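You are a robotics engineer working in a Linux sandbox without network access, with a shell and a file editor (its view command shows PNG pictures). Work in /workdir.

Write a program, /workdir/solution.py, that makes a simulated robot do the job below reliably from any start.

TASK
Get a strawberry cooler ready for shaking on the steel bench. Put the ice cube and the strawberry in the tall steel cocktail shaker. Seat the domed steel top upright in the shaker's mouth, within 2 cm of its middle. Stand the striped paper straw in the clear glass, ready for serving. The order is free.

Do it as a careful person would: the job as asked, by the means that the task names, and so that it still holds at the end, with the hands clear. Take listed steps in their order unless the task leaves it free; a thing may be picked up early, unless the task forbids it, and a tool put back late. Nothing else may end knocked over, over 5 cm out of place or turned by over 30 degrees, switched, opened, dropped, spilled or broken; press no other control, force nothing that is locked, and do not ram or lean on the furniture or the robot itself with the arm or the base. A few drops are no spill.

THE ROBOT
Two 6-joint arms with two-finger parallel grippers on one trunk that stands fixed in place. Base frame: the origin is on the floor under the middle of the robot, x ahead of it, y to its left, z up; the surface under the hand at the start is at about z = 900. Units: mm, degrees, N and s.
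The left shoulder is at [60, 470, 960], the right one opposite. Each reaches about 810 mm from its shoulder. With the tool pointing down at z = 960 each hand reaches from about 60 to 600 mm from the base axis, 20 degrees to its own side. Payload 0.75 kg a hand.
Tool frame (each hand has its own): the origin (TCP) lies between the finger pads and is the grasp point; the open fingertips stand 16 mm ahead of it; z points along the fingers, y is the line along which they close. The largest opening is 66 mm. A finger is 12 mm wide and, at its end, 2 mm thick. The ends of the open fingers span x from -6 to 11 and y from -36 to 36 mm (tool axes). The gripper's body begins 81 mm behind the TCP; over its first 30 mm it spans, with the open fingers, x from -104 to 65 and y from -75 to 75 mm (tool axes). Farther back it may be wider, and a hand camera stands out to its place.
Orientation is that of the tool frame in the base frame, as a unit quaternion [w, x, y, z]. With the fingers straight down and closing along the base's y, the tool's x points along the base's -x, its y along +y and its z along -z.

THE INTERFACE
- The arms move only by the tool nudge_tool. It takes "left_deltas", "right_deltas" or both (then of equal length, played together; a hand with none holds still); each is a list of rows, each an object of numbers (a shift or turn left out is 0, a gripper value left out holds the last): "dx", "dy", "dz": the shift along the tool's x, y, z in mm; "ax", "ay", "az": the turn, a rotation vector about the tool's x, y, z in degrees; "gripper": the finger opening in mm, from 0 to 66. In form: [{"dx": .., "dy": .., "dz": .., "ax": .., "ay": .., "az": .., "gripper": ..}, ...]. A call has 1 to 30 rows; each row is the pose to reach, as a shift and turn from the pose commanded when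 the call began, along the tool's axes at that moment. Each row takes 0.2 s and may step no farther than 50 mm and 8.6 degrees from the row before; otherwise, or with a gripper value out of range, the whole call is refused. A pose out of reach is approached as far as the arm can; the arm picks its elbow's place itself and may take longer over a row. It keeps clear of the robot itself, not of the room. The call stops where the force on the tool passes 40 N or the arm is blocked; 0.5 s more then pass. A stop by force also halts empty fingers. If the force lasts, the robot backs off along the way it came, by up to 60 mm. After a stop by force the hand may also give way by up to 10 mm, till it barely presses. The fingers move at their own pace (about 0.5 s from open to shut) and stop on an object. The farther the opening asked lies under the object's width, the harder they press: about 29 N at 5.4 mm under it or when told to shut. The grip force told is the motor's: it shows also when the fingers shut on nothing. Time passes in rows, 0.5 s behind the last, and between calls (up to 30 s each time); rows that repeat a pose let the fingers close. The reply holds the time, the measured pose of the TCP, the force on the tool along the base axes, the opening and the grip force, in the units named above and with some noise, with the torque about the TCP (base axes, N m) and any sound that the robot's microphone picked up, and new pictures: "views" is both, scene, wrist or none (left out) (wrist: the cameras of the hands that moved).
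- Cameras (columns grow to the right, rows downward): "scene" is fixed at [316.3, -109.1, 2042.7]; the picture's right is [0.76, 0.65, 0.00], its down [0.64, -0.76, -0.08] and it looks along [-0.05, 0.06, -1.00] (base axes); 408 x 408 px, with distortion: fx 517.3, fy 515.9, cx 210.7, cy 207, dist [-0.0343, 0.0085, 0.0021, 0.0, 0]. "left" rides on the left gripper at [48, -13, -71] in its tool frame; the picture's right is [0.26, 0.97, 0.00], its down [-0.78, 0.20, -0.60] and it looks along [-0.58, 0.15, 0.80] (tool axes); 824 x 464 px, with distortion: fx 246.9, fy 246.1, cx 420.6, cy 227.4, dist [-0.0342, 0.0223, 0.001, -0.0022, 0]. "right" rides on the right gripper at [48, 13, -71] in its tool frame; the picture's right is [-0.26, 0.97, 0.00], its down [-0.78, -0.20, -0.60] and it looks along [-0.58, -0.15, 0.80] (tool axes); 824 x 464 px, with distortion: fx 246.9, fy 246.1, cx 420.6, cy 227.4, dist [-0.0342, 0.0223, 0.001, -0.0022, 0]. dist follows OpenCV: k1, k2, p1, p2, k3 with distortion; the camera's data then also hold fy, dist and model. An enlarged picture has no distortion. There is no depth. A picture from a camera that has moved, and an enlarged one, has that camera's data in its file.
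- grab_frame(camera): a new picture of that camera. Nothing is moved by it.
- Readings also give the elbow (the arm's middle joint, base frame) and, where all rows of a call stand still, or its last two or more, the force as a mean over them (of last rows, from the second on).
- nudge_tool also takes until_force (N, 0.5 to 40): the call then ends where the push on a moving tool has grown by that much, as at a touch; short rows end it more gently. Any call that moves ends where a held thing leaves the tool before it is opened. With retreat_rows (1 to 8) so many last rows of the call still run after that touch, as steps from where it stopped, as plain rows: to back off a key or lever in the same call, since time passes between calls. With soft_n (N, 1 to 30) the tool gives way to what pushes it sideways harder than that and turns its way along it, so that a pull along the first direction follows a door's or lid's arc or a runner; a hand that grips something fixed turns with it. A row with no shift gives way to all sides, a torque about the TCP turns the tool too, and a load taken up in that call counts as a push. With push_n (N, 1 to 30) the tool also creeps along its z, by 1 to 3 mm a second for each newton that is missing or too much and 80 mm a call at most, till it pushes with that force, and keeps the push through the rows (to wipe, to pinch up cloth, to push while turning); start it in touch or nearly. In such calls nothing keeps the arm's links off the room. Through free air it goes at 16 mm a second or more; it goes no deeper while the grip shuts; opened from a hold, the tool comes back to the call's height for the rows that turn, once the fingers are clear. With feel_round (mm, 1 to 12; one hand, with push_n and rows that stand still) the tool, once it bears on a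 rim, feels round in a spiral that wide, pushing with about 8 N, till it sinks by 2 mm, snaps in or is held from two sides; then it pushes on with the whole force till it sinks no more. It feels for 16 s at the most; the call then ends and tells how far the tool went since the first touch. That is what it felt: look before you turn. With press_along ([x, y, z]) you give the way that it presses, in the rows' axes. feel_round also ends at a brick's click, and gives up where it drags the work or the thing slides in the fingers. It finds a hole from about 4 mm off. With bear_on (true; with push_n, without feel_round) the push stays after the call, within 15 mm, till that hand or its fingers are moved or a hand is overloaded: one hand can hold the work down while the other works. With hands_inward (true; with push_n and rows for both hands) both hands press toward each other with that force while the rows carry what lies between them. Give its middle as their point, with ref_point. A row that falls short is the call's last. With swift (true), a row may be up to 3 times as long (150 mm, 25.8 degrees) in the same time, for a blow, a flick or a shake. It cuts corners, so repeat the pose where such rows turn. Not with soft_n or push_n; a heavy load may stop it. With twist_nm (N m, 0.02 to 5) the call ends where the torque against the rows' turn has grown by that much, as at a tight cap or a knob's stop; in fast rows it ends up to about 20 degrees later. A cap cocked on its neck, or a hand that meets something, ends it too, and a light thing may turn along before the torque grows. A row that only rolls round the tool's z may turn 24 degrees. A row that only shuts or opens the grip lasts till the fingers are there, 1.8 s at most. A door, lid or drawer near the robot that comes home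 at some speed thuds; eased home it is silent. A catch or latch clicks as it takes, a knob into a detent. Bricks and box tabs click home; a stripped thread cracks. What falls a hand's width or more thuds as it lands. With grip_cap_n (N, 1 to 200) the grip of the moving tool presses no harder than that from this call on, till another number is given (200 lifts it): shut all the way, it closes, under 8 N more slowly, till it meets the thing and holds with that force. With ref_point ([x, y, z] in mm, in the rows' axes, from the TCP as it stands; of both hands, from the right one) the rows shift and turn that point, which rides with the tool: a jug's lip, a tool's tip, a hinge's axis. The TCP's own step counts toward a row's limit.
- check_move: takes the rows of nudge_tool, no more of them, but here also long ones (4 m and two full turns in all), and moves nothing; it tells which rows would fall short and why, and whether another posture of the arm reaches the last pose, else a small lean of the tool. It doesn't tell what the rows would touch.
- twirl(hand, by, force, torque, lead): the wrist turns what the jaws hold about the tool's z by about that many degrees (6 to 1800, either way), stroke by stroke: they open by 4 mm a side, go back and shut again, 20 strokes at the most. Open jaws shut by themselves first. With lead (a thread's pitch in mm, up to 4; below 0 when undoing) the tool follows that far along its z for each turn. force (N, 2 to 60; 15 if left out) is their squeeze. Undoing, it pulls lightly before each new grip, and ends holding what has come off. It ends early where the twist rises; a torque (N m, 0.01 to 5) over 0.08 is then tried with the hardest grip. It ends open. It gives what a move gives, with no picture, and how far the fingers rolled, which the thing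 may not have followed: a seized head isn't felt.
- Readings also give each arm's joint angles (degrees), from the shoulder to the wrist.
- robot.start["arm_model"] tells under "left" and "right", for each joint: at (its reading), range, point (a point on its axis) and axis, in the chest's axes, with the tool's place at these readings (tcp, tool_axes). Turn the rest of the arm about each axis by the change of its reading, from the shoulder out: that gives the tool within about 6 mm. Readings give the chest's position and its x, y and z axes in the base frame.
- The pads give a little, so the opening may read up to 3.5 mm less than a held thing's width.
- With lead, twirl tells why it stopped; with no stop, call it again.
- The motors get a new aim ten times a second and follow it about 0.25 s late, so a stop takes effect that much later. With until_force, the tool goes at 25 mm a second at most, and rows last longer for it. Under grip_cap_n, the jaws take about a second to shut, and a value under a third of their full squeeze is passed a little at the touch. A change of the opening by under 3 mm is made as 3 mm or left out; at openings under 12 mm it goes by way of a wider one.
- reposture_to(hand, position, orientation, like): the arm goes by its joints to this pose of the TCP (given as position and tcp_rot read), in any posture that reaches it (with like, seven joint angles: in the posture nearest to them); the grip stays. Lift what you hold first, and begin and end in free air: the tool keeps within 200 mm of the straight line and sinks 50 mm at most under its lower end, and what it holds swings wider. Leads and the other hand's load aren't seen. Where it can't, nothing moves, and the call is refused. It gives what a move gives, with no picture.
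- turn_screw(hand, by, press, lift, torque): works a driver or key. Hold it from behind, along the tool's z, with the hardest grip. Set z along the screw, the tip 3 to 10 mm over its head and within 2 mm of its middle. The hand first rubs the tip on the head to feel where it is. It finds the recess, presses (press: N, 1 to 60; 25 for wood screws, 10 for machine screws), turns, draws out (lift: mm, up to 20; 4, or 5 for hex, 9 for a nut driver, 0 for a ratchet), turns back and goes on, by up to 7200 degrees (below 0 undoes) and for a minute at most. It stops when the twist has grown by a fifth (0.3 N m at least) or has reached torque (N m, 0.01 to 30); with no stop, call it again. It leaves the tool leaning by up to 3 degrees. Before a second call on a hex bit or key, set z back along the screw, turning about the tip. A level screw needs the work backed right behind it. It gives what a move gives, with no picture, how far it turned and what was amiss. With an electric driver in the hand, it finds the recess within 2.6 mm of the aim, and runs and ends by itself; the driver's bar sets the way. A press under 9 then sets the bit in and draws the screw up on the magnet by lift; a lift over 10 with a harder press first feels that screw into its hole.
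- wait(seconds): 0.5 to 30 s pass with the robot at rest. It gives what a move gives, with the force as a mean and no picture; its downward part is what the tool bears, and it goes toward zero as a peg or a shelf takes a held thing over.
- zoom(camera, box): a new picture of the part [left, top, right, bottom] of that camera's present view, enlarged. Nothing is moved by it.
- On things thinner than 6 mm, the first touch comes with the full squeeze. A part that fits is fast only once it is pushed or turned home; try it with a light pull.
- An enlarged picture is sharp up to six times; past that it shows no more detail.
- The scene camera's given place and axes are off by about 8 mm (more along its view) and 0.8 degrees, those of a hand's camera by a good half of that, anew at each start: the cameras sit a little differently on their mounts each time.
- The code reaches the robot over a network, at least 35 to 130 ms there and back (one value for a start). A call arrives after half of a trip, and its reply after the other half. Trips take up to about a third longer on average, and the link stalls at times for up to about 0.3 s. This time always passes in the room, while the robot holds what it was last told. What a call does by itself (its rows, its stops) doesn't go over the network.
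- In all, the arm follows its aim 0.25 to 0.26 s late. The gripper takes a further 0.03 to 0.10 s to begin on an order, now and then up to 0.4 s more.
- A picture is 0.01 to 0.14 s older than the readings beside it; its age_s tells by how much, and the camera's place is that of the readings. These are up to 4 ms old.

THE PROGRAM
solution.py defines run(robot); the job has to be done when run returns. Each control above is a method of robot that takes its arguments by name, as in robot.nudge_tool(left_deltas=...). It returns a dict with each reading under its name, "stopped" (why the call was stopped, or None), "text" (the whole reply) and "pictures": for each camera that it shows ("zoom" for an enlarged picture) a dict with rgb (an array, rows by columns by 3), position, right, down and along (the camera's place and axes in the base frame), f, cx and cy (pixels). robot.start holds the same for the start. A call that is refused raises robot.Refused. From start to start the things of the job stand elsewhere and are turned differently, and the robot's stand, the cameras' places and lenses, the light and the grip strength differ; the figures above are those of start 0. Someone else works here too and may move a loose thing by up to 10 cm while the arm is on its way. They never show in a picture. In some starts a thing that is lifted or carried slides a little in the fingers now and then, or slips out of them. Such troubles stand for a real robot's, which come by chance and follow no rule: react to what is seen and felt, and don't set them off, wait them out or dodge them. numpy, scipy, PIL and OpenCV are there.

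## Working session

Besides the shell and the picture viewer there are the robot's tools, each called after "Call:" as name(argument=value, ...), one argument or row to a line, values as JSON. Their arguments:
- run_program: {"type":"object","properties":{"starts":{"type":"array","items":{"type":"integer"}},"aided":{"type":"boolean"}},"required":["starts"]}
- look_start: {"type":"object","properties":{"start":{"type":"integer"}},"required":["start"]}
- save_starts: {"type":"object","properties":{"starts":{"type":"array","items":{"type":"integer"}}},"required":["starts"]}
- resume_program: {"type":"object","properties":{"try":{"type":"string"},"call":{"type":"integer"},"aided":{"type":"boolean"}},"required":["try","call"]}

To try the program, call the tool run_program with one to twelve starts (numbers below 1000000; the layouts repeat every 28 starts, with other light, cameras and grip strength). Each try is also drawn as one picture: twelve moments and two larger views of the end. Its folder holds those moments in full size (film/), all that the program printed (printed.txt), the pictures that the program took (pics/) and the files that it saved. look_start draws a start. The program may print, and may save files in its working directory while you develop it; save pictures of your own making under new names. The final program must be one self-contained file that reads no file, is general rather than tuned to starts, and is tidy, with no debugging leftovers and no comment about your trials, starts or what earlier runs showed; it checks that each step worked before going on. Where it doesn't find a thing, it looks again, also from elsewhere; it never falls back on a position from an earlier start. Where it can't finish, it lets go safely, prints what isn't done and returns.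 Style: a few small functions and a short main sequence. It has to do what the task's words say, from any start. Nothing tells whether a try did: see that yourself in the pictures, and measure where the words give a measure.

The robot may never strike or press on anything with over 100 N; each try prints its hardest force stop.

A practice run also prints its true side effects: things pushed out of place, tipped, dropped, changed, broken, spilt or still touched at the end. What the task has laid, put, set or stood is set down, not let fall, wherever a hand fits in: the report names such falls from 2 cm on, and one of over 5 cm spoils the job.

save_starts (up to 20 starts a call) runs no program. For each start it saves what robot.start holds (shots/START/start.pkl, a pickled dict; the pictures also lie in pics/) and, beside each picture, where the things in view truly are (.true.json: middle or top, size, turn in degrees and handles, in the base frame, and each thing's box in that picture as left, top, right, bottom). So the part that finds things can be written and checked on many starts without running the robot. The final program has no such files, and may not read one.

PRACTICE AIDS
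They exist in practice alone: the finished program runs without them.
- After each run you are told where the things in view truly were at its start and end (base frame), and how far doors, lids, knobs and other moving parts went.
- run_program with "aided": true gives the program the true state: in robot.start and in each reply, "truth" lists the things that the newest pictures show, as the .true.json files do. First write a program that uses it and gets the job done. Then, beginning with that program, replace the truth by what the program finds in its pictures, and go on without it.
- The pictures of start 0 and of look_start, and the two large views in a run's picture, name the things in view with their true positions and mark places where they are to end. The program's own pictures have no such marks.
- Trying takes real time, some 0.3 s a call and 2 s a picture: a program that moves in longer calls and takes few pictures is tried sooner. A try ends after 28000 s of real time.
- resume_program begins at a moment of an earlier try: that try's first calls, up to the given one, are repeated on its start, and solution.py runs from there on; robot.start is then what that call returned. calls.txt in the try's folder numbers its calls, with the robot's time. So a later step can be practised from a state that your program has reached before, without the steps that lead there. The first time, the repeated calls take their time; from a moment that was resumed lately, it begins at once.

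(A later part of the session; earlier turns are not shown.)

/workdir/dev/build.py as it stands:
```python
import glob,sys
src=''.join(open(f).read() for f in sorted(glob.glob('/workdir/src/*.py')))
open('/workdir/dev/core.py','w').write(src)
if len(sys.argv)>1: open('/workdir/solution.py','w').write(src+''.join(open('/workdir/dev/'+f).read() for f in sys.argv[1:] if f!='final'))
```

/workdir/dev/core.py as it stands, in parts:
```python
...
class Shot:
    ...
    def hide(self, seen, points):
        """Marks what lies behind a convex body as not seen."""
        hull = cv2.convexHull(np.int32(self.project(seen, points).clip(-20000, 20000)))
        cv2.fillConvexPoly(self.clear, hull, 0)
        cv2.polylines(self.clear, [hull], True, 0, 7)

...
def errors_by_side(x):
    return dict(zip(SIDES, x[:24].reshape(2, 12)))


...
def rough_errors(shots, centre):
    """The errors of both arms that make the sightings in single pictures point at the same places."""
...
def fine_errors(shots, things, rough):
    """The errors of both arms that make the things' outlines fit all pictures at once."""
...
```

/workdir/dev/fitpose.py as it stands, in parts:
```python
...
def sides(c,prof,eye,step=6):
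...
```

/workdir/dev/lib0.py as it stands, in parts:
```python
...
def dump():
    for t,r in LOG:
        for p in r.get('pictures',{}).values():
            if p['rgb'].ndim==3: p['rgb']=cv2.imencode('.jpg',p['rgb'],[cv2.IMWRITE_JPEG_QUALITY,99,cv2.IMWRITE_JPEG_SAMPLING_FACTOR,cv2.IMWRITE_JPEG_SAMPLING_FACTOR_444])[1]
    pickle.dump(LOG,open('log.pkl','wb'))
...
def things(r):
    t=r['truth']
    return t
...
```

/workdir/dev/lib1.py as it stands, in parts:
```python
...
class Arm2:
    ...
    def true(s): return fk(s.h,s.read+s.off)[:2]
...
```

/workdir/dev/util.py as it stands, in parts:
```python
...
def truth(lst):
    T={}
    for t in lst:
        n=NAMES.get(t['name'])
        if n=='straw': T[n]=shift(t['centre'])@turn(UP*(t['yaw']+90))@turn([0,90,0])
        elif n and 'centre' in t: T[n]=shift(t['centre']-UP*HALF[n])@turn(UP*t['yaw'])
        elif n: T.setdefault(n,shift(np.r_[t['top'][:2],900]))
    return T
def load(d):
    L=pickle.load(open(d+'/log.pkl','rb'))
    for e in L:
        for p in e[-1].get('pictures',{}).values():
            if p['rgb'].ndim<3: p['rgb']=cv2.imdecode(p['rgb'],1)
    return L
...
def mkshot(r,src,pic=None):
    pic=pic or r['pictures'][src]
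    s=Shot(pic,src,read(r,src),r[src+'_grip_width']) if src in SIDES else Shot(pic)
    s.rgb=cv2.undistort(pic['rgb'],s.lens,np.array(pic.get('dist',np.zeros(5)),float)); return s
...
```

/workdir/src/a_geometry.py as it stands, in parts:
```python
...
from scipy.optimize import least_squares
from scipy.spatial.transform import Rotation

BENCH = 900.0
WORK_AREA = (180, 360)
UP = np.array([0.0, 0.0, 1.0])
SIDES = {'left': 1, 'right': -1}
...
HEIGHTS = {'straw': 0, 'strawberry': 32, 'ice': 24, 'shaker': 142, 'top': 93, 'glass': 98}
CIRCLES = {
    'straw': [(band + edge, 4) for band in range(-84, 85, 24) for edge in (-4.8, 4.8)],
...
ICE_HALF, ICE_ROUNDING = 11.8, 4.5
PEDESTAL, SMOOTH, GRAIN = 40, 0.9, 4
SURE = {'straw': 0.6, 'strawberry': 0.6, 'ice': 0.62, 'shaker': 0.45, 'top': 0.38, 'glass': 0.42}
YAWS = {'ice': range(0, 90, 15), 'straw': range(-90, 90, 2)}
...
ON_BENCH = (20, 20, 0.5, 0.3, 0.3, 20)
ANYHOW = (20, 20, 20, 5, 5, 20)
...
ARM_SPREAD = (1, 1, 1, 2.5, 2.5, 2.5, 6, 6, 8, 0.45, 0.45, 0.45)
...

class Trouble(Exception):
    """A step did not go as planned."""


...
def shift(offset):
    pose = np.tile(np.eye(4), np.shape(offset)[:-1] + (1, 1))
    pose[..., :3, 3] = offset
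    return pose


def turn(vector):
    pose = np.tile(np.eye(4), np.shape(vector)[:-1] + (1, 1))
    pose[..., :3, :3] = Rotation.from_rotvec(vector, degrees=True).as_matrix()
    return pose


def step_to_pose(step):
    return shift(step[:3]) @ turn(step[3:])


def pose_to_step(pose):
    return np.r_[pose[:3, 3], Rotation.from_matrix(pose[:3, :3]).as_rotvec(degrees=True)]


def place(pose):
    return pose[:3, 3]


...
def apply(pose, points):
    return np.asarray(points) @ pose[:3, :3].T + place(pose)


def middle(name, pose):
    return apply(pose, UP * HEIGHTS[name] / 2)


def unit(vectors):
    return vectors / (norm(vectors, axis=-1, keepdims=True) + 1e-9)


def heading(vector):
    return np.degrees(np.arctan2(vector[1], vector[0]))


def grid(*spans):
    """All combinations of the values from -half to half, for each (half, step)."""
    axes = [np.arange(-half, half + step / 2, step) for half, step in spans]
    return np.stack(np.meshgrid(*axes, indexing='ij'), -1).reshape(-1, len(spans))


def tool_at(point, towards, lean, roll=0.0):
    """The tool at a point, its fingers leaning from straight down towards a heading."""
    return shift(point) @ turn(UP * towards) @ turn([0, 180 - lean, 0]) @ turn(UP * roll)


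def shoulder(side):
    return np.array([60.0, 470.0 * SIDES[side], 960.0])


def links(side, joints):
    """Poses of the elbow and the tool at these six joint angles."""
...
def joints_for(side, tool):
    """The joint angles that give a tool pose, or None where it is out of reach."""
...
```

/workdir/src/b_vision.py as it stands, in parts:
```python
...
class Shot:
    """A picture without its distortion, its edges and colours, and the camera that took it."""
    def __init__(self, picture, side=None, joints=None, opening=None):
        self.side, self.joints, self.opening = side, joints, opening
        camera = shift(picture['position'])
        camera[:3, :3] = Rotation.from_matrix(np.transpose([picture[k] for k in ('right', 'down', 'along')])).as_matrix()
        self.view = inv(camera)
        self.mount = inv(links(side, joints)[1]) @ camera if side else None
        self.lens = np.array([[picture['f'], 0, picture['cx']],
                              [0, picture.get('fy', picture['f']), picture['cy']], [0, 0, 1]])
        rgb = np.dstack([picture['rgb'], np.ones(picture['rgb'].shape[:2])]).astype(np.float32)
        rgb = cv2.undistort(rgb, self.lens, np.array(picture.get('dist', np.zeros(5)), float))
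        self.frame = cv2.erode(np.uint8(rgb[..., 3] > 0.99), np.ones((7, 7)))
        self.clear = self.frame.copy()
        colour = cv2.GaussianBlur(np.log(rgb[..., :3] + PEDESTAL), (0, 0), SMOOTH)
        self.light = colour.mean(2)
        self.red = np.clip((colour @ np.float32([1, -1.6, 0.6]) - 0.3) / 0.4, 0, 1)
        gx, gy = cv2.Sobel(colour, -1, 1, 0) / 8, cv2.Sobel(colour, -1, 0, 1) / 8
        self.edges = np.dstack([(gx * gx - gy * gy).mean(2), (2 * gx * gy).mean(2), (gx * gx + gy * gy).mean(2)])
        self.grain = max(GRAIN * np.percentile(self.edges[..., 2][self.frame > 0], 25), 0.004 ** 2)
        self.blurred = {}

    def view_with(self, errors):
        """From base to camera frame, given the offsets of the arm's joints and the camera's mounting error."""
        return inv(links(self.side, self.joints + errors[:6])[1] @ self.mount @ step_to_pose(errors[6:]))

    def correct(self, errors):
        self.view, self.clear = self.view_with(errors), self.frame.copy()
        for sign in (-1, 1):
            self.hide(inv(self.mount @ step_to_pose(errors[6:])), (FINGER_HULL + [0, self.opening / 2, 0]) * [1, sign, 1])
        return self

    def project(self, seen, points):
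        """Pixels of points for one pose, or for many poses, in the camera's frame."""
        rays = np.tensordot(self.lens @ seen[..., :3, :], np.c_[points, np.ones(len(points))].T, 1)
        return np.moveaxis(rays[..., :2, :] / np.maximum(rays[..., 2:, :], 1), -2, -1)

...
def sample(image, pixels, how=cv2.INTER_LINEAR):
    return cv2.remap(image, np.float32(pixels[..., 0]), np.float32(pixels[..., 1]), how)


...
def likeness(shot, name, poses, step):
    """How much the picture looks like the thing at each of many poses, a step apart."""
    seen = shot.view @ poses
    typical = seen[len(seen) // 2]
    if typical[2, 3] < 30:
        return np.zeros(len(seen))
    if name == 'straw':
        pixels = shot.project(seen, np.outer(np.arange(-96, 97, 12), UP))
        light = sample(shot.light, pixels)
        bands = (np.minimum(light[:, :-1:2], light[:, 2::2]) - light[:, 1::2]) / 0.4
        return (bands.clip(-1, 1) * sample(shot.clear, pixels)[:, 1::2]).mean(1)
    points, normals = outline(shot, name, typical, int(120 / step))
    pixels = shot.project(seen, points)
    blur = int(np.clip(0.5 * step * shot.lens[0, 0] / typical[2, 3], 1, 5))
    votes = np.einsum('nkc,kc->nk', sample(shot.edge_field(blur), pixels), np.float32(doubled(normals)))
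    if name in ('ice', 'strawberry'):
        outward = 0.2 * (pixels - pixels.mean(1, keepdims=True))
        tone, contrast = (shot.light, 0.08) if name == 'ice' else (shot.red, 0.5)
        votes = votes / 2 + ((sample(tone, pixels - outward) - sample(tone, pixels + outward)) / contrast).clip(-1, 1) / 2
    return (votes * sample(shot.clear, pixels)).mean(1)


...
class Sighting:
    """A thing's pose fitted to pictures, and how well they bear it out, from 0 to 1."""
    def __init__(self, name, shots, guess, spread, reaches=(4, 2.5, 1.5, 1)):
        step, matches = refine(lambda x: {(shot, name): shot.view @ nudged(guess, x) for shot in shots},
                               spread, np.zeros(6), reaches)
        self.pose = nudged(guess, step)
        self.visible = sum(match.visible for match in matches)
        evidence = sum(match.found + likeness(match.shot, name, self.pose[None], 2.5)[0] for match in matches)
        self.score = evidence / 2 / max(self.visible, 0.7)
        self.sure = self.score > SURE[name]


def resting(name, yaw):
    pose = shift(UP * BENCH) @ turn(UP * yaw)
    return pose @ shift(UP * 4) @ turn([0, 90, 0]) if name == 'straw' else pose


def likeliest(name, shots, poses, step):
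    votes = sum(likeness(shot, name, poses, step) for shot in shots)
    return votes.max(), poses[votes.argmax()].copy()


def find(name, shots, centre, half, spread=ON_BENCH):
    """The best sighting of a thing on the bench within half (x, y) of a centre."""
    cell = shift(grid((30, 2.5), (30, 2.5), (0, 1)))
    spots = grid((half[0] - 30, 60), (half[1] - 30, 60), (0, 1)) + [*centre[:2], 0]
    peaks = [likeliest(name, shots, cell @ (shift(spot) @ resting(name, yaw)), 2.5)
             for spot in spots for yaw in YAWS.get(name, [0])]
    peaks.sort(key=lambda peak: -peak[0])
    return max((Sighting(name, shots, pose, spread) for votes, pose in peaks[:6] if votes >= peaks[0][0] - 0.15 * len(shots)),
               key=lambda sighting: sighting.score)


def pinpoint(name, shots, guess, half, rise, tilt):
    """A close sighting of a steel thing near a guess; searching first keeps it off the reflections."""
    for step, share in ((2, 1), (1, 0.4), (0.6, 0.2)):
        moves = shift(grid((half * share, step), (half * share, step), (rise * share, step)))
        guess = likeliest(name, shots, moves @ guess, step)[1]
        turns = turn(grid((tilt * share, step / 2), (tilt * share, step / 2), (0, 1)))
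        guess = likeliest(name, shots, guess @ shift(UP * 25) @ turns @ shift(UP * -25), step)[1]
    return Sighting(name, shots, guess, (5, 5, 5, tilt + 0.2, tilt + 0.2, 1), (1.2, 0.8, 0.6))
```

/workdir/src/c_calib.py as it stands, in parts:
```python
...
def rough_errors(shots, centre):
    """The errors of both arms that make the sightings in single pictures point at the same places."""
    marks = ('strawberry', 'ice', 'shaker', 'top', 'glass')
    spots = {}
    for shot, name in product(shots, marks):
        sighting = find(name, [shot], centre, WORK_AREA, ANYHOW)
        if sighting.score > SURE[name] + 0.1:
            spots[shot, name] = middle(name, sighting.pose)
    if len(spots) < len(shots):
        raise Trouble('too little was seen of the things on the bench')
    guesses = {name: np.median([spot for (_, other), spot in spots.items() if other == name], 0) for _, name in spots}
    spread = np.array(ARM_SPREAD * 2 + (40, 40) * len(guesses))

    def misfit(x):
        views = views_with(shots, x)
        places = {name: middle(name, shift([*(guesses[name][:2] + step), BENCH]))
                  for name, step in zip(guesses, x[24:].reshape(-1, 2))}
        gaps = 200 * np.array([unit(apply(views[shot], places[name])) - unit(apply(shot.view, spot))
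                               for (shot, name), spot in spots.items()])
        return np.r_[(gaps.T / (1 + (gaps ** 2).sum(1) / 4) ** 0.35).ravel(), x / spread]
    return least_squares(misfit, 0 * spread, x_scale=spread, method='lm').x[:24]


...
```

```bash
cd /workdir && python3 - <<'E'
s=open('src/b_vision.py').read()
s=s.replace('''        self.red = np.clip((colour @ np.float32([1, -1.6, 0.6]) - 0.3) / 0.4, 0, 1)
''','''        self.tints = {'strawberry': np.clip(colour @ np.float32([5, -8, 3]) - 1.5, 0, 2),
                      'ice': colour @ np.float32([-22, 7, 15])}
''')
s=s.replace('''    if name in ('ice', 'strawberry'):
        outward = 0.2 * (pixels - pixels.mean(1, keepdims=True))
        tone, contrast = (shot.light, 0.08) if name == 'ice' else (shot.red, 0.5)
        votes = votes / 2 + ((sample(tone, pixels - outward) - sample(tone, pixels + outward)) / contrast).clip(-1, 1) / 2
''','''    if name in shot.tints:
        outward = 0.2 * (pixels - pixels.mean(1, keepdims=True))
        contrast = sample(shot.tints[name], pixels - outward) - sample(shot.tints[name], pixels + outward)
        votes = 0.25 * votes + 0.75 * contrast.clip(-1, 1)
''')
s=s.replace("PEDESTAL","40").replace("SMOOTH","0.9").replace("GRAIN *","4 *")
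s=s.replace("        self.sure = self.score > SURE[name]\n","        self.margin = self.score - SURE[name]\n")
a=s.index('def find'); b=s.index('def pinpoint')
s=s[:a]+'''def find(name, shots, centre, half, spread=ON_BENCH, taken=()):
    """The best sighting of a thing on the bench within half (x, y) of a centre, off the places taken."""
    cell = shift(grid((30, 2.5), (30, 2.5), (0, 1)))
    spots = grid((half[0] - 30, 60), (half[1] - 30, 60), (0, 1)) + [*centre[:2], 0]
    peaks = [likeliest(name, shots, cell @ (shift(spot) @ resting(name, yaw)), 2.5)
             for spot in spots for yaw in YAWS.get(name, [0])]
    peaks = sorted((peak for peak in peaks if all(norm(place(peak[1]) - spot) > RADII[name] + radius - 12
                                                  for spot, radius in taken)), key=lambda peak: -peak[0])
    return max((Sighting(name, shots, pose, spread) for votes, pose in peaks[:6]
                if votes >= peaks[0][0] - 0.15 * len(shots)), key=lambda sighting: sighting.margin)


'''+s[b:]
open('src/b_vision.py','w').write(s)
s=open('src/a_geometry.py').read()
s=s.replace("PEDESTAL, SMOOTH, GRAIN = 40, 0.9, 4\n","")
s=s.replace("CIRCLES = {","RADII = {'straw': 4, 'strawberry': 16, 'ice': 16, 'shaker': 42, 'top': 43, 'glass': 38}\nCIRCLES = {")
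s=s.replace('''

class Trouble''','''# Points on one half of the hand, for keeping it clear of things.
FINGER = np.array([(x, y, z) for z, y, xs in ((16, 2, (-1, 11)), (2, 8, (-7, 13)), (-11, 14, (-12, 16)),
                                              (-24, 20, (-18, 18)), (-37, 22, (-24, 21)), (-53, 28, (-28, 28))) for x in xs])
BODY = np.array([*product((-22, 22), (38, 76), (-76, -101)), *product((-118, -75), (0, 27), (-97, -138)),
                 *product((65,), (0, 30), (-74, -96)), *product((-35, 35), (0, 35), (-150, -200, -235))])
JOINT_RANGE = np.array([(-170, -100, 24, -170, 10, -172), (170, 68, 175, 170, 125, 172)])
JOINT_PLAY = np.array([0.35, 0, 0.85, 0.3, 0.45, 0.4])
# The near lower right corners of the room that the appliances take up, seen from the straw's first place.
APPLIANCES = ((165, 10, 310), (222, -900, 300))


class Trouble''')
open('src/a_geometry.py','w').write(s)
s=open('src/c_calib.py').read()
s=s.replace("sighting.score > SURE[name] + 0.1","sighting.margin > 0.1")
open('src/c_calib.py','w').write(s)
E
cat > src/d_arm.py <<'E'


# ---------------------------------------------------------------- arms

def mirrored(points):
    return np.r_[points, points * [1, -1, 1]]


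def hand_points(opening):
    return mirrored(np.r_[FINGER + [0, opening / 2, 0], BODY])


def backed(tool, distance):
    return tool @ shift(UP * -distance)


def raised(tool, height):
    return shift(UP * max(height - tool[2, 3], 0)) @ tool


def count_steps(start, end, length, angle):
    step = pose_to_step(inv(start) @ end)
    return int(max(norm(step[:3]) / length, norm(step[3:]) / angle)) + 1


def line(side, start, end):
    """Joint angles along a straight move of the tool; None stands for a pose out of reach."""
    steps = np.linspace(0, pose_to_step(inv(start) @ end), count_steps(start, end, 20, 5) + 1)
    return [joints_for(side, start @ step_to_pose(step)) for step in steps[1:]]


def routes(side, start, end):
    """Joint paths that go straight up to some height, swing across and come straight down."""
    for height in (0, 1080, 1120, 1160, 1200, 1240, 1290):
        up, down = line(side, start, raised(start, height)), line(side, raised(end, height), end)
        across = joints_for(side, raised(end, height))
        if all(joints is not None for joints in up + [across] + down):
            yield up + list(np.linspace(up[-1], across, int(norm(across - up[-1]) / 4) + 2)[1:]) + down


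class Arm:
    """One arm, driven by its true pose: it makes up for joint offsets and for joints that trail."""

    def __init__(self, robot, side):
        self.robot, self.side, self.errors = robot, side, np.zeros(12)
        self.rest = tool_at([250, 400 * SIDES[side], 1170], -15 * SIDES[side], 10)
        self.load = None
        self.note(robot.start)
        self.aim, self.lag = self.joints, np.zeros((2, 6))

    @property
    def tool(self):
        return links(self.side, self.joints + self.errors[:6])[1]

    def note(self, reply):
        read = shift(reply[self.side + '_position'])
        read[:3, :3] = Rotation.from_quat(np.roll(reply[self.side + '_tcp_rot'], -1)).as_matrix()
        self.joints = joints_for(self.side, read)
        self.opening, self.squeeze = reply[self.side + '_grip_width'], reply[self.side + '_finger_force']

    def nudge(self, rows, **options):
        reply = self.robot.nudge_tool(**{self.side + '_deltas': rows}, **options)
        self.note(reply)
        if reply['stopped']:
            self.aim, self.lag = self.joints, np.zeros((2, 6))
            raise Trouble(f'the {self.side} arm stopped: {reply["stopped"]}')

    def trail(self, joints):
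        """How far each joint's aim has to lead while its angle falls (first row) or grows (second row)."""
        wrist = apply(links(self.side, joints)[0], UP * 300) - shoulder(self.side)
        lead = self.lag + [-JOINT_PLAY / 2, JOINT_PLAY / 2]
        lead[0, 1] -= max(0.6, norm(wrist[:2]) / 140 - 0.9)
        return lead

    def follow(self, path):
        """Drives through true joint angles, and learns from where the joints come to rest."""
        if any(joints is None for joints in path):
            raise Trouble('a pose is out of reach')
        start = goal = self.joints
        aims, growing = [self.aim], np.zeros(6, int)
        for joints in path - self.errors[:6]:
            moving = abs(joints - goal) > 0.05
            growing, goal = np.where(moving, joints > goal, growing), np.where(moving, joints, goal)
            aim = np.where(moving, goal + np.choose(growing, self.trail(goal)), aims[-1])
            steps = count_steps(links(self.side, aims[-1])[1], links(self.side, aim)[1], 40, 7)
            aims.extend(np.linspace(aims[-1], aim, steps + 1)[1:])
        aims.append(aims[-1])
        for part in np.array_split(aims[1:], len(aims) // 25 + 1):
            frame, self.aim = inv(links(self.side, self.aim)[1]), part[-1]
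            self.nudge([dict(zip(('dx', 'dy', 'dz', 'ax', 'ay', 'az'),
                                 pose_to_step(frame @ links(self.side, aim)[1]).tolist())) for aim in part])
        learning = np.array([1 - growing, growing]) * (goal != start) | (abs(goal - start) > 4)
        self.lag = np.clip(self.lag + 0.75 * learning * (goal - self.joints), -3, 3)

    def move(self, tool, within=None):
        """Moves in a straight line, and corrects till the tool is within some millimetres of its goal."""
        for _ in range(5):
            self.follow(line(self.side, self.tool, tool))
            if within is None or norm(place(self.tool) - place(tool)) < within:
                return

    def grip(self, opening, cap=200, rows=3):
        self.nudge([{'gripper': float(opening)}] * rows, grip_cap_n=cap)

    def look(self, point=None, radius=None):
        """A picture from this hand's camera, enlarged to a radius round a point if these are given."""
        picture = self.robot.grab_frame(camera=self.side)['pictures'][self.side]
        shot = Shot(picture, self.side, self.joints, self.opening).correct(self.errors)
        if point is None:
            return shot
        size = np.array(shot.light.shape[::-1])
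        half = size * min(radius * picture['f'] / apply(shot.view, point)[2] / size[1], 0.5)
        centre = shot.project(shot.view, [point])[0].clip(half, size - half)
        reply = self.robot.zoom(camera=self.side, box=np.r_[centre - half, centre + half].astype(int).tolist())
        return Shot(reply['pictures']['zoom'], self.side, self.joints, self.opening).correct(self.errors)
E
cat > dev/t8.py <<'E'
# predicted calibration errors for a survey design
from util import *
def layout(s): return truth(sum([(lambda j:j if isinstance(j,list) else j['things'])(json.load(open(f))) for f in glob.glob(f'/workdir/shots/{s}/pics/*.true.json')],[]))
st=pickle.load(open('/workdir/shots/0/start.pkl','rb')); MO={h:mkshot(st,h).correct(np.zeros(12)) for h in SIDES}
def vantage(point,towards,lean,roll,dist): return tool_at(point,towards,lean,roll)@shift([dist*.17-48,0,71-dist])
def poses(T,h,VIEWS):
    F=shift(place(T['straw']))@turn(UP*heading(T['straw'][:,2])); sg=SIDES[h]
    for u,v,z,tw,lean,roll in VIEWS:
        t=tool_at(apply(F,[u,v*sg-70,z]),-tw*sg,lean,roll*sg)
        for i in range(60):
            q=joints_for(h,t); P=apply(inv(F)@t,hand_points(66))
            if q is not None and (q>JOINT_RANGE[0]+[0,0,14,8,8,8]).all() and (q<JOINT_RANGE[1]-5).all() and P[:,0].max()<135: yield q; break
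            t=shift(10*unit((shoulder(h)-place(t))*[1,1,0]))@t
def evaluate(VIEWS,starts=(0,7,12,21,23),verbose=False):
    tot=[]
    for s in starts:
        T=LAY[s]; names=[n for n in T if n!='straw']; pts=np.array([middle(n,T[n]) for n in names]+[apply(T['straw'],UP*k) for k in(-70,70)]); N=len(pts); J=[]; cnt=np.zeros(N,int)
        for i,h in enumerate(SIDES):
            sh=MO[h]
            for q in poses(T,h,VIEWS):
                sh.joints=q; v0=sh.view_with(np.zeros(12)); uv=sh.project(v0,pts); ok=sample(sh.clear,uv[None])[0]>0; cnt+=ok
                f=lambda v,p=pts:(unit(apply(v,p))*200)[ok].ravel(); j=np.zeros((3*ok.sum(),24+2*N))
                for k in range(12): j[:,12*i+k]=(f(sh.view_with(np.eye(12)[k]*.01))-f(v0))/.01
                for k in range(2*N): d=np.zeros((N,3)); d[k//2,k%2]=1; j[:,24+k]=f(v0,pts+d)-f(v0)
                J.append(j)
        J=np.vstack(J); C=inv(J.T@J+np.diag(1/np.array(ARM_SPREAD*2+(40,)*2*N)**2)); row=[]
        for i,h in enumerate(SIDES):
            q=joints_for(h,tool_at(place(T['straw'])+[-80,-150*(h=='right'),10],-20*SIDES[h],30)); t0=links(h,q)[1]
            G=np.array([pose_to_step(inv(t0)@links(h,q+e*.01)[1])/.01 for e in np.eye(6)]).T; c=np.diag(G@C[12*i:12*i+6,12*i:12*i+6]@G.T)
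            row+=[c[:3].sum()**.5,c[3:].sum()**.5*5,np.diag(C)[12*i+6:12*i+9].sum()**.5]
        if verbose: print(s,np.array(row),dict(zip(names,cnt.tolist())))
        tot.append(np.dot(row,[1,1,2,1,1,2])+3*np.maximum(4-cnt,0).sum())
    return np.mean(tot)
LAY={s:layout(s) for s in range(28)}
if __name__=='__main__':
    V=np.array([(-20,120,290,10,0,0),(-120,80,220,-15,25,0),(-140,250,220,50,45,0),(30,200,270,90,20,0),(-100,170,230,30,30,60),(0,100,210,30,10,-45),(-120,220,230,40,45,130)],float)
    best=evaluate(V,verbose=True); rng=np.random.default_rng(0); t=time.time()
    while time.time()-t<200:
        W=V.copy(); k=rng.integers(len(V)); W[k]+=(rng.normal(size=6)*[4,5,3,3,1.5,4]*rng.choice([.4,1])).round()*10*(rng.random(6)<.6)
        W=W.clip([-140,40,210,-30,-10,-150],[40,320,300,100,60,150]); e=evaluate(W)
        if e<best: best,V=e,W
    print(V.astype(int).tolist(),best); evaluate(V,range(0,28,3),True); print(np.array(list(poses(LAY[0],'right',V))))
E
python3 dev/t8.py
```

```text
0 [2.1 2.9 3.2 2.3 3.1 3.2] {'ice': 12, 'shaker': 10, 'strawberry': 12, 'top': 9, 'glass': 12}
7 [2.4 3.3 3.6 2.5 3.2 3.4] {'ice': 11, 'shaker': 13, 'strawberry': 11, 'top': 10, 'glass': 12}
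12 [2.4 3.  3.3 2.5 3.1 3.5] {'ice': 12, 'shaker': 10, 'strawberry': 14, 'top': 6, 'glass': 11}
21 [2.2 2.9 3.1 2.4 3.1 3.4] {'ice': 12, 'shaker': 11, 'strawberry': 12, 'top': 5, 'glass': 13}
23 [2.3 3.2 3.4 2.3 3.2 3.4] {'ice': 10, 'shaker': 8, 'strawberry': 12, 'top': 13, 'glass': 12}
[[0, 140, 300, -10, 0, 0], [-110, 40, 210, -15, 35, 30], [-140, 120, 210, 60, 60, -40], [30, 290, 210, 100, 60, -50], [-30, 100, 210, 40, 60, 90], [20, 40, 210, 90, 50, -150], [40, 170, 210, -30, 45, 150]] 14.44666620661078
0 [1.2 2.5 1.7 1.3 2.5 1.7] {'ice': 12, 'shaker': 13, 'strawberry': 10, 'top': 9, 'glass': 12}
3 [1.3 2.5 1.8 1.4 2.6 1.7] {'ice': 11, 'shaker': 11, 'strawberry': 13, 'top': 10, 'glass': 11}
6 [1.3 2.5 1.9 1.5 2.6 2. ] {'ice': 13, 'shaker': 10, 'strawberry': 13, 'top': 9, 'glass': 9}
9 [1.3 2.5 1.8 1.4 2.6 1.8] {'ice': 8, 'shaker': 11, 'strawberry': 13, 'top': 10, 'glass': 10}
12 [1.2 2.5 1.7 1.2 2.5 1.7] {'ice': 12, 'shaker': 14, 'strawberry': 14, 'top': 9, 'glass': 12}
15 [1.3 2.5 1.7 1.4 2.6 1.9] {'ice': 11, 'shaker': 10, 'strawberry': 14, 'top': 10, 'glass': 11}
18 [1.3 2.6 1.9 1.5 2.6 1.9] {'ice': 7, 'shaker': 10, 'strawberry': 14, 'top': 11, 'glass': 8}
21 [1.3 2.5 1.7 1.3 2.5 1.8] {'ice': 12, 'shaker': 12, 'strawberry': 8, 'top': 8, 'glass': 11}
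24 [1.3 2.5 1.8 1.4 2.6 1.9] {'ice': 11, 'shaker': 12, 'strawberry': 10, 'top': 11, 'glass': 10}
27 [1.2 2.5 1.6 1.3 2.6 1.9] {'ice': 11, 'shaker': 14, 'strawberry': 11, 'top': 9, 'glass': 11}
[[ 45.4   4.   56.2  -0.  119.7  55.4]
 [ 83.5   8.5  75.8 -35.1  99.5  63.7]
 [ 75.9 -41.5 133.5 -26.7  31.8  71.2]
 [-13.5 -11.7 111.7  55.2 104.7 -61. ]
 [ 62.7 -26.1 124.1 -41.   30.5 -41.4]
 [ 36.3  -0.8  94.4  45.2  60.5  82.5]
 [ 59.7  -1.7  93.  -45.   88.9 -59.4]]
```

```bash
cd /workdir && python3 - <<'E'
s=open('src/d_arm.py').read()
a=s.index('def raised'); b=s.index('def count_steps')
s=s[:a]+'''def drawn_in(side, tool, fits=lambda tool: True):
    """The tool drawn towards its shoulder till the arm reaches it with a bent elbow, and it fits."""
    for _ in range(40):
        if norm(apply(tool, UP * -199.8) - shoulder(side)) < 590 and fits(tool):
            break
        tool = shift(10 * unit((shoulder(side) - place(tool)) * [1, 1, 0])) @ tool
    return tool


'''+s[b:]
a=s.index('def routes'); b=s.index('class Arm')
s=s[:a]+'''def route(side, start, end, height):
    """Joint angles that take the tool up to a height, swing it across and bring it down."""
    first, second = (drawn_in(side, lifted(tool, height - tool[2, 3])) if height > tool[2, 3] else tool
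                     for tool in (start, end))
    up, across = line(side, start, first), joints_for(side, second)
    if up[-1] is None or across is None:
        return [None]
    return up + list(np.linspace(up[-1], across, int(norm(across - up[-1]) / 3) + 2)) + line(side, second, end)


'''+s[b:]
s=s.replace('''def backed(tool, distance):''','''def lifted(pose, rise):
    return shift(UP * rise) @ pose


def backed(tool, distance):''')
s=s.replace("        self.load = None\n","        self.load, self.held, self.taken_at = None, None, None\n")
s=s.replace('''        if point is None:
            return shot
''','''        if self.load:
            shot.hide(shot.view @ self.tool @ self.held, surface(self.load))
        if point is None:
            return shot
''')
s=s.replace('''def lifted(pose, rise):''','''def surface(name):
    """Points round a thing, in its own frame."""
    heights = range(-100, 101, 25) if name == 'straw' else (0, HEIGHTS[name])
    return np.array([(RADII[name] * np.cos(angle), RADII[name] * np.sin(angle), height)
                     for angle in np.arange(8) * np.pi / 4 for height in heights])


def lifted(pose, rise):''')
open('src/d_arm.py','w').write(s)
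s=open('src/a_geometry.py').read()
s=s.replace('''

class Trouble''','''# Where the left hand looks from: place as seen from the straw, heading, lean and roll. The right mirrors it.
LOOKOUTS = ((0, 140, 290, 10, 0, 0), (-140, 120, 220, -60, 55, -40), (30, 290, 220, -100, 55, -40),
            (-110, 40, 220, 15, 35, 30), (-60, 180, 230, -40, 15, 0), (-30, 100, 220, -40, 55, 90),
            (40, 170, 230, 30, 45, 150), (20, 40, 230, -90, 45, -150))


class Trouble''')
s=s.replace('''def grid(*spans):''','''def aligning(axis, wanted):
    """The least turn that brings an axis to the direction wanted."""
    return turn(unit(np.cross(axis, wanted)) * angle_between(axis, wanted))


def angle_between(first, second):
    return np.degrees(np.arctan2(norm(np.cross(first, second)), first @ second))


def grid(*spans):''')
open('src/a_geometry.py','w').write(s)
E
cat > src/e_bench.py <<'E'


# ---------------------------------------------------------------- the bench

def dislike(gaps):
    """A cost that grows steeply as gaps close."""
    return 100 * np.exp(-np.maximum(gaps, -30) / 6).sum()


def cheapest(options, what):
    cost, choice = min(options, key=lambda option: option[0], default=(np.inf, None))
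    if cost > 600:
        raise Trouble(f'there is no clear way {what}')
    return choice


class Bench:
    """Where the things are, and the moves and looks that depend on it."""

    def __init__(self, robot):
        self.robot, self.arms = robot, [Arm(robot, 'right'), Arm(robot, 'left')]
        self.things, self.lost = {}, set(HEIGHTS)
        self.frame = shift([300, 0, BENCH])

    @property
    def centre(self):
        return apply(self.frame, [50, -90, 0])

    def other(self, arm):
        return self.arms[1 - self.arms.index(arm)]

    def posts(self, skip):
        """The things as upright cylinders: the middle of the upper end and the radius."""
        return np.array([(*apply(pose, UP * height), RADII[name]) for name, pose in self.things.items() if name != skip
                         for height in (range(-100, 101, 20) if name == 'straw' else [HEIGHTS[name]])]).reshape(-1, 4)

    def risk(self, arm, opening=None, skip=None):
        """A cost of joint angles that grows as the arm nears things, appliances, the other hand or its limits."""
        body = hand_points(arm.opening if opening is None else opening)
        upper = body[:, 2] < -20
        if arm.load:
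            body = np.r_[body, apply(arm.held, surface(arm.load))]
            upper = np.r_[upper, np.ones(len(body) - len(upper), bool)]
        posts, from_base = self.posts(skip), inv(self.frame)
        neighbour = apply(self.other(arm).tool, hand_points(66))

        def cost(joints):
            if joints is None:
                return np.inf
            points = apply(links(arm.side, joints)[1], body)
            things = np.maximum(cdist(points[:, :2], posts[:, :2]) - posts[:, 3], points[:, 2:] - posts[:, 2])
            room = ((APPLIANCES - apply(from_base, points)[:, None]) * [1, 1, -1]).max(2)
            return dislike(np.r_[things.min(0), room.min(0), points[upper, 2].min() - BENCH,
                                 cdist(points, neighbour).min() - 40,
                                 1.5 * (joints - JOINT_RANGE[0]), 1.5 * (JOINT_RANGE[1] - joints)])
        return cost

    def travel(self, arm, tool):
        """Moves by the lowest clear route, and over everything while a thing's place is unknown."""
        risk = self.risk(arm)
        paths = {height: route(arm.side, arm.tool, tool, height) for height in range(1120 if self.lost else 920, 1300, 40)}
        arm.follow(cheapest(((np.mean(sorted(map(risk, path))[-4:]) + sum(map(risk, path)) / 20 + height / 100, path)
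                             for height, path in paths.items()), f'for the {arm.side} arm'))

    def park(self, arm):
        if norm(place(arm.tool) - place(arm.rest)) > 40:
            self.travel(arm, arm.rest)

    def look_round(self, arm):
        """Pictures of the bench from well above it, with the hand turned in many ways."""
        sign = SIDES[arm.side]
        for x, y, z, towards, lean, roll in LOOKOUTS:
            tool = tool_at(apply(self.frame, [x, sign * y - 70, z]), sign * towards, lean, sign * roll)
            self.travel(arm, drawn_in(arm.side, tool, lambda tool: apply(inv(self.frame) @ tool, hand_points(66))[:, 0].max() < 125))
            yield arm.look()

    def find(self, name, shots, centre, half):
        taken = [(place(pose), RADII[other]) for other, pose in self.things.items() if 'straw' != other != name]
        return find(name, shots, centre, half, taken=taken)

    def first_pictures(self):
        yield Shot(self.robot.start['pictures']['scene'])
        for arm in self.arms:
            self.park(self.other(arm))
            yield from self.look_round(arm)

    def survey(self):
        """Finds the things, and with them the errors of the arms and their cameras."""
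        for shot in self.first_pictures():
            straw = find('straw', [shot], [400, 0], (210, 180), ANYHOW)
            if straw.margin > 0:
                break
        else:
            raise Trouble('the straw was not found')
        self.frame = shift([*place(straw.pose)[:2], BENCH]) @ turn(UP * heading(straw.pose[:, 2]))
        shots = []
        for arm in self.arms:
            self.park(self.other(arm))
            shots += self.look_round(arm)
        errors = rough_errors(shots, self.centre)
        self.correct(shots, errors)
        for name in HEIGHTS:
            area = (place(self.frame), (60, 60)) if name == 'straw' else (self.centre, WORK_AREA)
            self.record(name, self.find(name, shots, *area))
        self.correct(shots, fine_errors(shots, self.things, errors))
        self.things = {name: Sighting(name, shots, pose, ON_BENCH).pose for name, pose in self.things.items()}

    def correct(self, shots, errors):
        for arm in self.arms:
            arm.errors = errors_by_side(errors)[arm.side]
        for shot in shots:
            shot.correct(errors_by_side(errors)[shot.side])

    def record(self, name, sighting):
        if sighting.margin > 0 and sighting.visible > 1.6:
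            self.things[name] = sighting.pose
            self.lost.discard(name)

    def lose(self, name):
        self.things.pop(name, None)
        self.lost.add(name)

    def locate(self, name):
        """A thing's pose; if it is lost, the free hands look for it all over the bench."""
        shots = []
        for arm in self.arms:
            if name in self.lost and not arm.load:
                self.park(self.other(arm))
                for shot in self.look_round(arm):
                    shots.append(shot)
                    self.record(name, self.find(name, shots[-3:], self.centre, WORK_AREA))
                    if name not in self.lost:
                        break
        if name in self.lost:
            raise Trouble(f'the {name} was not found')
        return self.things[name]

    def confirm(self, name, shots):
        """Whether the pictures show a thing where it was; its pose is brought up to date."""
        known = place(self.things[name])
        sighting = self.find(name, shots, known, (30, 30))
        if sighting.margin > -0.1 and norm(place(sighting.pose) - known) < 8:
            self.things[name] = sighting.pose
            return True
        self.lose(name)
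        return False

    def approach(self, name, plan, opening=None):
        """Brings a hand close to a thing, checking on the way that it is still there; gives the arm and its goal."""
        for _ in range(4):
            pose = self.locate(name)
            arm, tool = plan(self, name, pose)
            self.park(self.other(arm))
            for distance in (130, 55):
                self.travel(arm, backed(tool, distance))
                if opening and abs(arm.opening - opening) > 3:
                    arm.grip(opening)
                if not self.confirm(name, [arm.look()]):
                    break
            else:
                return arm, shift(place(self.things[name]) - place(pose)) @ tool
        raise Trouble(f'the {name} did not stay in sight')

    def observe(self, arm, point, radius):
        """Enlarged pictures of a place from three sides."""
        risk, shots = self.risk(arm, 66), []
        for aside in (-30, 0, 30):
            views = ((tool_at(point, heading(point - shoulder(arm.side)) + aside + more, lean) @ shift([0.27 * far - 48, 0, 71 - far]),
                      (more / 5) ** 2 + (lean / 10 - 5.5) ** 2 + far / 50)
                     for more, lean, far in product(range(-30, 31, 5), (35, 45, 55, 65), radius * np.arange(2.8, 5, 0.3)))
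            self.travel(arm, cheapest(((cost + 3 * risk(joints_for(arm.side, tool)), tool) for tool, cost in views), 'to look'))
            shots.append(arm.look(point, radius))
        return shots
E
cat > src/f_steps.py <<'E'


# ---------------------------------------------------------------- the steps

def ways_in(bench, arm, tools, opening=None, skip=None):
    """Each tool pose with the cost of getting there along the fingers and of leaving upward."""
    risk = bench.risk(arm, opening, skip)
    for tool in tools:
        aside = angle_between(tool[:3, 2] * [1, 1, 0], (place(tool) - shoulder(arm.side)) * [1, 1, 0])
        poses = (tool, backed(tool, 40), backed(tool, 85), backed(tool, 130), lifted(tool, 40))
        yield (aside / 25) ** 2 + max(risk(joints_for(arm.side, pose)) for pose in poses), tool


def pinches(point, in_tool, headings, leans):
    return [tool_at(point, towards, lean) @ shift(-np.array(in_tool)) for towards, lean in product(headings, leans)]


def lean_of(tool):
    return angle_between(tool[:3, 2], -UP)


def plan_morsel(bench, name, pose):
    headings = heading(pose[:, 0]) + np.arange(0, 360, 90 if name == 'ice' else 10)
    tools = pinches(apply(pose, UP * 12.5), (4.5, 0, 8), headings, range(10, 51, 5))
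    return cheapest(((cost + (lean_of(tool) / 10 - 2) ** 2 + 5 * (arm.side == 'left'), (arm, tool)) for arm in bench.arms
                     for cost, tool in ways_in(bench, arm, tools, 48, name)), f'to the {name}')


def plan_release(bench, name, shaker):
    arm = next(arm for arm in bench.arms if arm.load)
    mouth, options = apply(shaker, UP * HEIGHTS[name]), []
    for depth in (25, 15, 5):
        tools = pinches(mouth - UP * depth, (4.5, 0, 8), range(-90, 91, 10), range(10, 61, 5))
        for cost, tool in ways_in(bench, arm, tools, skip=name):
            points = apply(tool, hand_points(arm.opening + 7)) - mouth
            gap = np.hypot(norm(points[:, :2], axis=1) - RADII[name], points[:, 2].clip(0)).min()
            options.append((cost + dislike(2 * gap) - depth + lean_of(tool) / 5, (arm, tool)))
    return cheapest(options, 'into the shaker')


def take(bench, arm, name):
    """Notes that the shut fingers have a thing, lifts it a little and checks the hold."""
    arm.load, arm.held, arm.taken_at = name, inv(arm.tool) @ bench.things.pop(name), arm.tool
    check_hold(arm)
    arm.move(lifted(arm.tool, 40))
    check_hold(arm)


def holds(arm):
    least, most = WIDTHS[arm.load]
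    return least < arm.opening < most and arm.squeeze > 0.4


def check_hold(arm):
    if not holds(arm):
        raise Trouble(f'the {arm.load} is not in the fingers')


def put_in_shaker(bench, name):
    bench.locate('shaker')
    arm, grasp = bench.approach(name, plan_morsel, 48)
    arm.move(backed(grasp, 15))
    arm.move(grasp, 1.5)
    arm.grip(0, 10 if name == 'ice' else 3)
    take(bench, arm, name)
    _, release = bench.approach('shaker', plan_release)
    arm.move(lifted(release, 40), 2)
    arm.move(release)
    check_hold(arm)
    arm.grip(arm.opening + 7)
    arm.load = None
    arm.move(backed(lifted(release, 40), 20))
    arm.grip(66)


def let_go(bench):
    """Sets back whatever a hand still holds, and opens the hands."""
    for arm in bench.arms:
        if arm.load:
            if holds(arm):
                bench.travel(arm, lifted(arm.taken_at, 40))
                arm.move(arm.taken_at, 2)
            arm.grip(min(arm.opening + 20, 66))
            bench.lose(arm.load)
            arm.load = None
            arm.move(backed(arm.tool, 60))
            arm.grip(66)


def run(robot):
    bench = Bench(robot)
    bench.survey()
    for name in ('ice', 'strawberry'):
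        for _ in range(3):
            try:
                put_in_shaker(bench, name)
                break
            except Trouble as trouble:
                print(trouble)
                let_go(bench)
    for arm in bench.arms:
        bench.park(arm)
E
python3 - <<'E'
s=open('/workdir/src/a_geometry.py').read()
s=s.replace("CIRCLES = {","WIDTHS = {'straw': (4, 10), 'strawberry': (20, 35), 'ice': (19, 35), 'top': (38, 50)}\nCIRCLES = {")
s=s.replace("from scipy.spatial.transform","from scipy.spatial.distance import cdist\nfrom scipy.spatial.transform")
open('/workdir/src/a_geometry.py','w').write(s)
E
cat > dev/t9.py <<'E'
from util import *
from t8 import LAY
for s in range(40):
    st=pickle.load(open(f'shots/{s}/start.pkl','rb')); t=time.time(); o=find('straw',[Shot(st['pictures']['scene'])],[400,0],(210,180),ANYHOW); T=LAY[s%28]['straw']
    print(s,'%.2f'%o.score,(place(o.pose)-place(T)).round(),'%.1f'%(heading(o.pose[:,2])-heading(T[:,2])),end=' | ' if s%4<3 else '\n')
print(time.time()-t)
E
python3 dev/t9.py
```

```text
0 0.78 [-9.  4.  0.] 0.7 | 1 0.77 [-30.  -5.   1.] 1.1 | 2 0.74 [-13.  -8.   0.] 0.1 | 3 0.82 [-18.  -8.  -1.] -1.0
4 0.79 [-8. -1. -9.] 0.4 | 5 0.81 [22. 16.  4.] 0.9 | 6 0.63 [12. -5.  8.] 0.3 | 7 0.84 [-1. 14. -5.] -0.4
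8 0.78 [ 10.  -5. -10.] 0.8 | 9 0.74 [-29.  -2.   4.] 1.0 | 10 0.78 [  1. -16.   6.] 1.0 | 11 0.81 [ 3. -2.  1.] -0.1
12 0.72 [ -2. -21.  -2.] -0.1 | 13 0.83 [ -4. -14.   6.] 0.7 | 14 0.75 [  4. -26.   2.] -0.3 | 15 0.81 [-4. -1. -2.] 0.9
16 0.82 [ 3. -8.  1.] -0.2 | 17 0.78 [0. 4. 6.] 0.0 | 18 0.79 [-14. -14.  -1.] -0.8 | 19 0.73 [2. 5. 7.] -0.8
20 0.81 [7. 8. 4.] 0.7 | 21 0.73 [ 6. -8. -5.] -0.1 | 22 0.63 [-12.   9.   2.] 0.3 | 23 0.79 [8. 1. 3.] -0.5
24 0.83 [ 3. 17.  6.] -0.2 | 25 0.79 [  3. -10.  -1.] -0.2 | 26 0.78 [  6. -13.  -6.] -0.1 | 27 0.81 [16. -6.  2.] 0.5
28 0.83 [-19.  15.   2.] 0.1 | 29 0.75 [  2. -10.   6.] -0.1 | 30 0.78 [-15.   6.  -3.] -0.4 | 31 0.79 [  6. -12.  11.] -0.1
32 0.74 [ 5. -2.  2.] -1.2 | 33 0.77 [-0. 13. -4.] 1.2 | 34 0.70 [-14. -11.   4.] -0.0 | 35 0.74 [ 5.  2. -0.] -0.5
36 0.79 [-3.  9.  1.] -0.5 | 37 0.58 [ 4. 19.  1.] -1.7 | 38 0.79 [ 0. -3. -6.] 0.8 | 39 0.81 [ 12. -13.  -1.] 1.1
1.0667061805725098
```

```bash
cd /workdir && python3 - <<'E'
s=open('src/e_bench.py').read()
s=s.replace('''        self.frame = shift([*place(straw.pose)[:2], BENCH]) @ turn(UP * heading(straw.pose[:, 2]))
        shots = []''','''        self.frame = frame_under(straw.pose)
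        shots = []''')
s=s.replace('''for name, pose in self.things.items()}

    def correct''','''for name, pose in self.things.items()}
        if 'straw' in self.things and norm(place(self.things['straw']) - place(self.frame)) < 35:
            self.frame = frame_under(self.things['straw'])

    def correct''')
s=s.replace('''class Bench:''','''def frame_under(straw):
    return shift([*place(straw)[:2], BENCH]) @ turn(UP * heading(straw[:, 2]))


class Bench:''')
s=s.replace("things.min(0)","things.min(0, initial=99)")
open('src/e_bench.py','w').write(s)
s=open('src/a_geometry.py').read()
s=s.replace("SURE = {'straw': 0.6,","SURE = {'straw': 0.55,")
open('src/a_geometry.py','w').write(s)
E
cat > dev/trace.py <<'E'


# ================================================================ development wrapper
import pickle, traceback, time
np.set_printoptions(suppress=True, linewidth=200, precision=1)
_N={'ice cube':'ice','cocktail shaker':'shaker','hulled strawberry':'strawberry','shaker top':'top','paper straw':'straw','water glass':'glass'}
TRUE={}; TXT=[]; SHOTS=[]; ST={'n':0,'t':0}; CALLS=[]
def say(*a): TXT.append('[%d %.0fs] '%(ST['n'],ST['t'])+' '.join('%.2f'%x if isinstance(x,(float,np.floating)) else str(x) for x in a))
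class Rec:
    def __init__(s,r): s.r=r; s.start=r.start; s.Refused=r.Refused; s.see(r.start)
    def see(s,r):
        ST['t']=r.get('time',ST['t'])
        for t in r.get('truth',[]):
            n=_N.get(t['name'])
            if n and 'centre' in t:
                if n in TRUE and norm(np.subtract(TRUE[n]['centre'],t['centre']))>2.5 and n not in[a.load for a in ST['b'].arms]: say('  truth moved',n,TRUE[n]['centre'],t['centre'],t['tilt'])
                TRUE[n]=t
        for l in r.get('text','').split('\n'):
            if 'heard' in l: say('  ',l)
        if r.get('stopped'): say('STOP',r['stopped'])
    def __getattr__(s,k):
        def f(**kw):
            ST['n']+=1; r=getattr(s.r,k)(**kw); s.see(r); CALLS.append((k,kw,{a:b for a,b in r.items() if a!='pictures'})); return r
        return f
def wrap(o,name,after):
    f=o[name] if isinstance(o,dict) else getattr(o,name)
    def g(*a,**k):
        r=f(*a,**k); after(r,*a,**k); return r
    o.__setitem__(name,g) if isinstance(o,dict) else setattr(o,name,g)
def err(n,pose): return middle(n,pose)-TRUE[n]['centre'] if n in TRUE else middle(n,pose)
def tl(t): return '%s h%.0f l%.0f'%(place(t).round(),heading(t[:,2]),angle_between(t[:3,2],-UP))
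def _shot(r,s,pic,side=None,joints=None,opening=None):
    s.id=len(SHOTS); SHOTS.append(dict(pic=dict(pic,rgb=cv2.imencode('.jpg',pic['rgb'],[cv2.IMWRITE_JPEG_QUALITY,97,cv2.IMWRITE_JPEG_SAMPLING_FACTOR,cv2.IMWRITE_JPEG_SAMPLING_FACTOR_444])[1]),side=side,joints=joints,opening=opening,truth=dict(TRUE),call=ST['n'],things=dict(ST['b'].things),arms=[(a.side,a.tool,a.load,a.held,a.opening) for a in ST['b'].arms]))
wrap(Shot,'__init__',_shot)
wrap(Bench,'__init__',lambda r,b,robot:ST.update(b=b))
wrap(Bench,'find',lambda r,b,n,shots,c,h:say('find',n,[s.id for s in shots][-3:],h,'score',r.score,'vis',r.visible,'err',err(n,r.pose)))
wrap(Bench,'survey',lambda r,b:say('survey',*[a.errors for a in b.arms],*['%s %s'%(n,err(n,p)[:2]) for n,p in b.things.items()]))
wrap(Arm,'grip',lambda r,a,o,*x,**k:say('grip',a.side,o,'->',a.opening,a.squeeze))
wrap(Arm,'move',lambda r,a,t,*x,**k:say('move',a.side,tl(t),'off',place(a.tool)-place(t),CALLS[-1][2][a.side+'_ft_force']))
wrap(Bench,'travel',lambda r,b,a,t:b.things and say('travel',a.side,tl(t),'off',place(a.tool)-place(t),'cost',ST['cost']))
_cheapest=cheapest
def cheapest(options,what):
    o=list(options); ST['cost']=float(min([x[0] for x in o],default=-1))
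    if 'arm' not in what or ST['cost']>100: say('plan',what,ST['cost'])
    return _cheapest(o,what)
wrap(globals(),'pinpoint',lambda r,n,shots,*a:say('pinpoint',n,[s.id for s in shots],'score',r.score,place(r.pose),'tilt',np.degrees(r.pose[:2,2]),'err',err(n,r.pose),TRUE.get(n,{}).get('tilt')))
wrap(Trouble,'__init__',lambda r,s,m:say('TROUBLE',m))
_run=run
def run(robot):
    t=time.time()
    try: _run(Rec(robot))
    except Exception: say(traceback.format_exc()); print(traceback.format_exc()[-600:])
    say('end; real',time.time()-t,'cpu',time.process_time())
    open('trace.txt','w').write('\n'.join(TXT)+'\n')
    pickle.dump(dict(shots=SHOTS,errors={a.side:a.errors for a in ST['b'].arms},frame=ST['b'].frame,calls=CALLS),open('log.pkl','wb'))
E
python3 dev/build.py trace.py && python3 -c "import solution"
```

```text
(no output)
```

Call:
run_program(
  starts=[0],
  aided=true,
)

```text
start 0: the program ran to its end; ended at 352 s after 111 calls; force stops 0; side effects: none; picture: runs/024_start0/film.png
truly, at the start (base frame, mm): ice cube middle [451.0, -231.0, 912.0], turned -171.0 degrees; cocktail shaker middle [448.0, -79.0, 971.0], turned 126.0 degrees; hulled strawberry middle [287.0, -161.0, 916.0], turned 33.0 degrees; shaker top middle [321.0, -303.0, 946.0], turned 89.0 degrees; paper straw middle [332.0, 4.0, 904.0], turned -93.0 degrees; water glass top [439.0, 130.0, 912.0], turned 150.0 degrees; probe thermometer middle [467.0, 393.0, 909.0], turned -93.0 degrees; mini oven temperature dial middle [566.0, -555.0, 1093.0], turned to 0.0 degrees (shut 0.0, open 270.0); mini oven timer dial middle [566.0, -555.0, 994.0], turned to 0.0 degrees (shut 0.0, open 270.0); mini oven door middle [591.0, -336.0, 1044.0], turned to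 -0.0 degrees (shut 0.0, open 88.0); microwave door middle [576.0, 303.0, 1051.0], turned to 0.0 degrees (shut 0.0, open 100.0); soup bowl middle [433.0, 795.0, 926.0], turned -92.0 degrees; water glass middle [439.0, 130.0, 949.0], turned 150.0 degrees
truly, at the end (base frame, mm): ice cube middle [441.0, -141.0, 916.0], turned 112.0 degrees; cocktail shaker middle [436.0, -129.0, 971.0], turned 129.0 degrees; hulled strawberry middle [435.0, -117.0, 916.0], turned -110.0 degrees; shaker top middle [321.0, -303.0, 946.0], turned 89.0 degrees; paper straw middle [332.0, 4.0, 904.0], turned -93.0 degrees; water glass top [439.0, 130.0, 912.0], turned 150.0 degrees; probe thermometer middle [467.0, 393.0, 909.0], turned -93.0 degrees; microwave door middle [576.0, 303.0, 1051.0], turned to 0.0 degrees (shut 0.0, open 100.0); mini oven door middle [591.0, -336.0, 1044.0], turned to -0.0 degrees (shut 0.0, open 88.0); water glass middle [439.0, 130.0, 949.0], turned 150.0 degrees
truly, parts that move: mini oven temperature dial turns from 0 (shut) to 270 (open) degrees: 0 at the start, 0 to 0 on the way, 0 at the end; mini oven timer dial turns from 0 (shut) to 270 (open) degrees: 0 at the start, 0 to 0 on the way, 0 at the end; mini oven door turns from 0 (shut) to 88 (open) degrees: -0 at the start, -0 to -0 on the way, -0 at the end; microwave door turns from 0 (shut) to 100 (open) degrees: 0 at the start, 0 to 0 on the way, 0 at the end; microwave time dial turns from 0 (shut) to 330 (open) degrees: 0 at the start, 0 to 0 on the way, 0 at the end; microwave start button slides from 0 (shut) to 2 (open) mm: -0 at the start, -0 to -0 on the way, -0 at the end; microwave stop button slides from 0 (shut) to 2 (open) mm: -0 at the start, -0 to -0 on the way, -0 at the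 end; microwave turntable turns from 0 (shut) to 90 (open) degrees: 0 at the start, 0 to 0 on the way, 0 at the end
```

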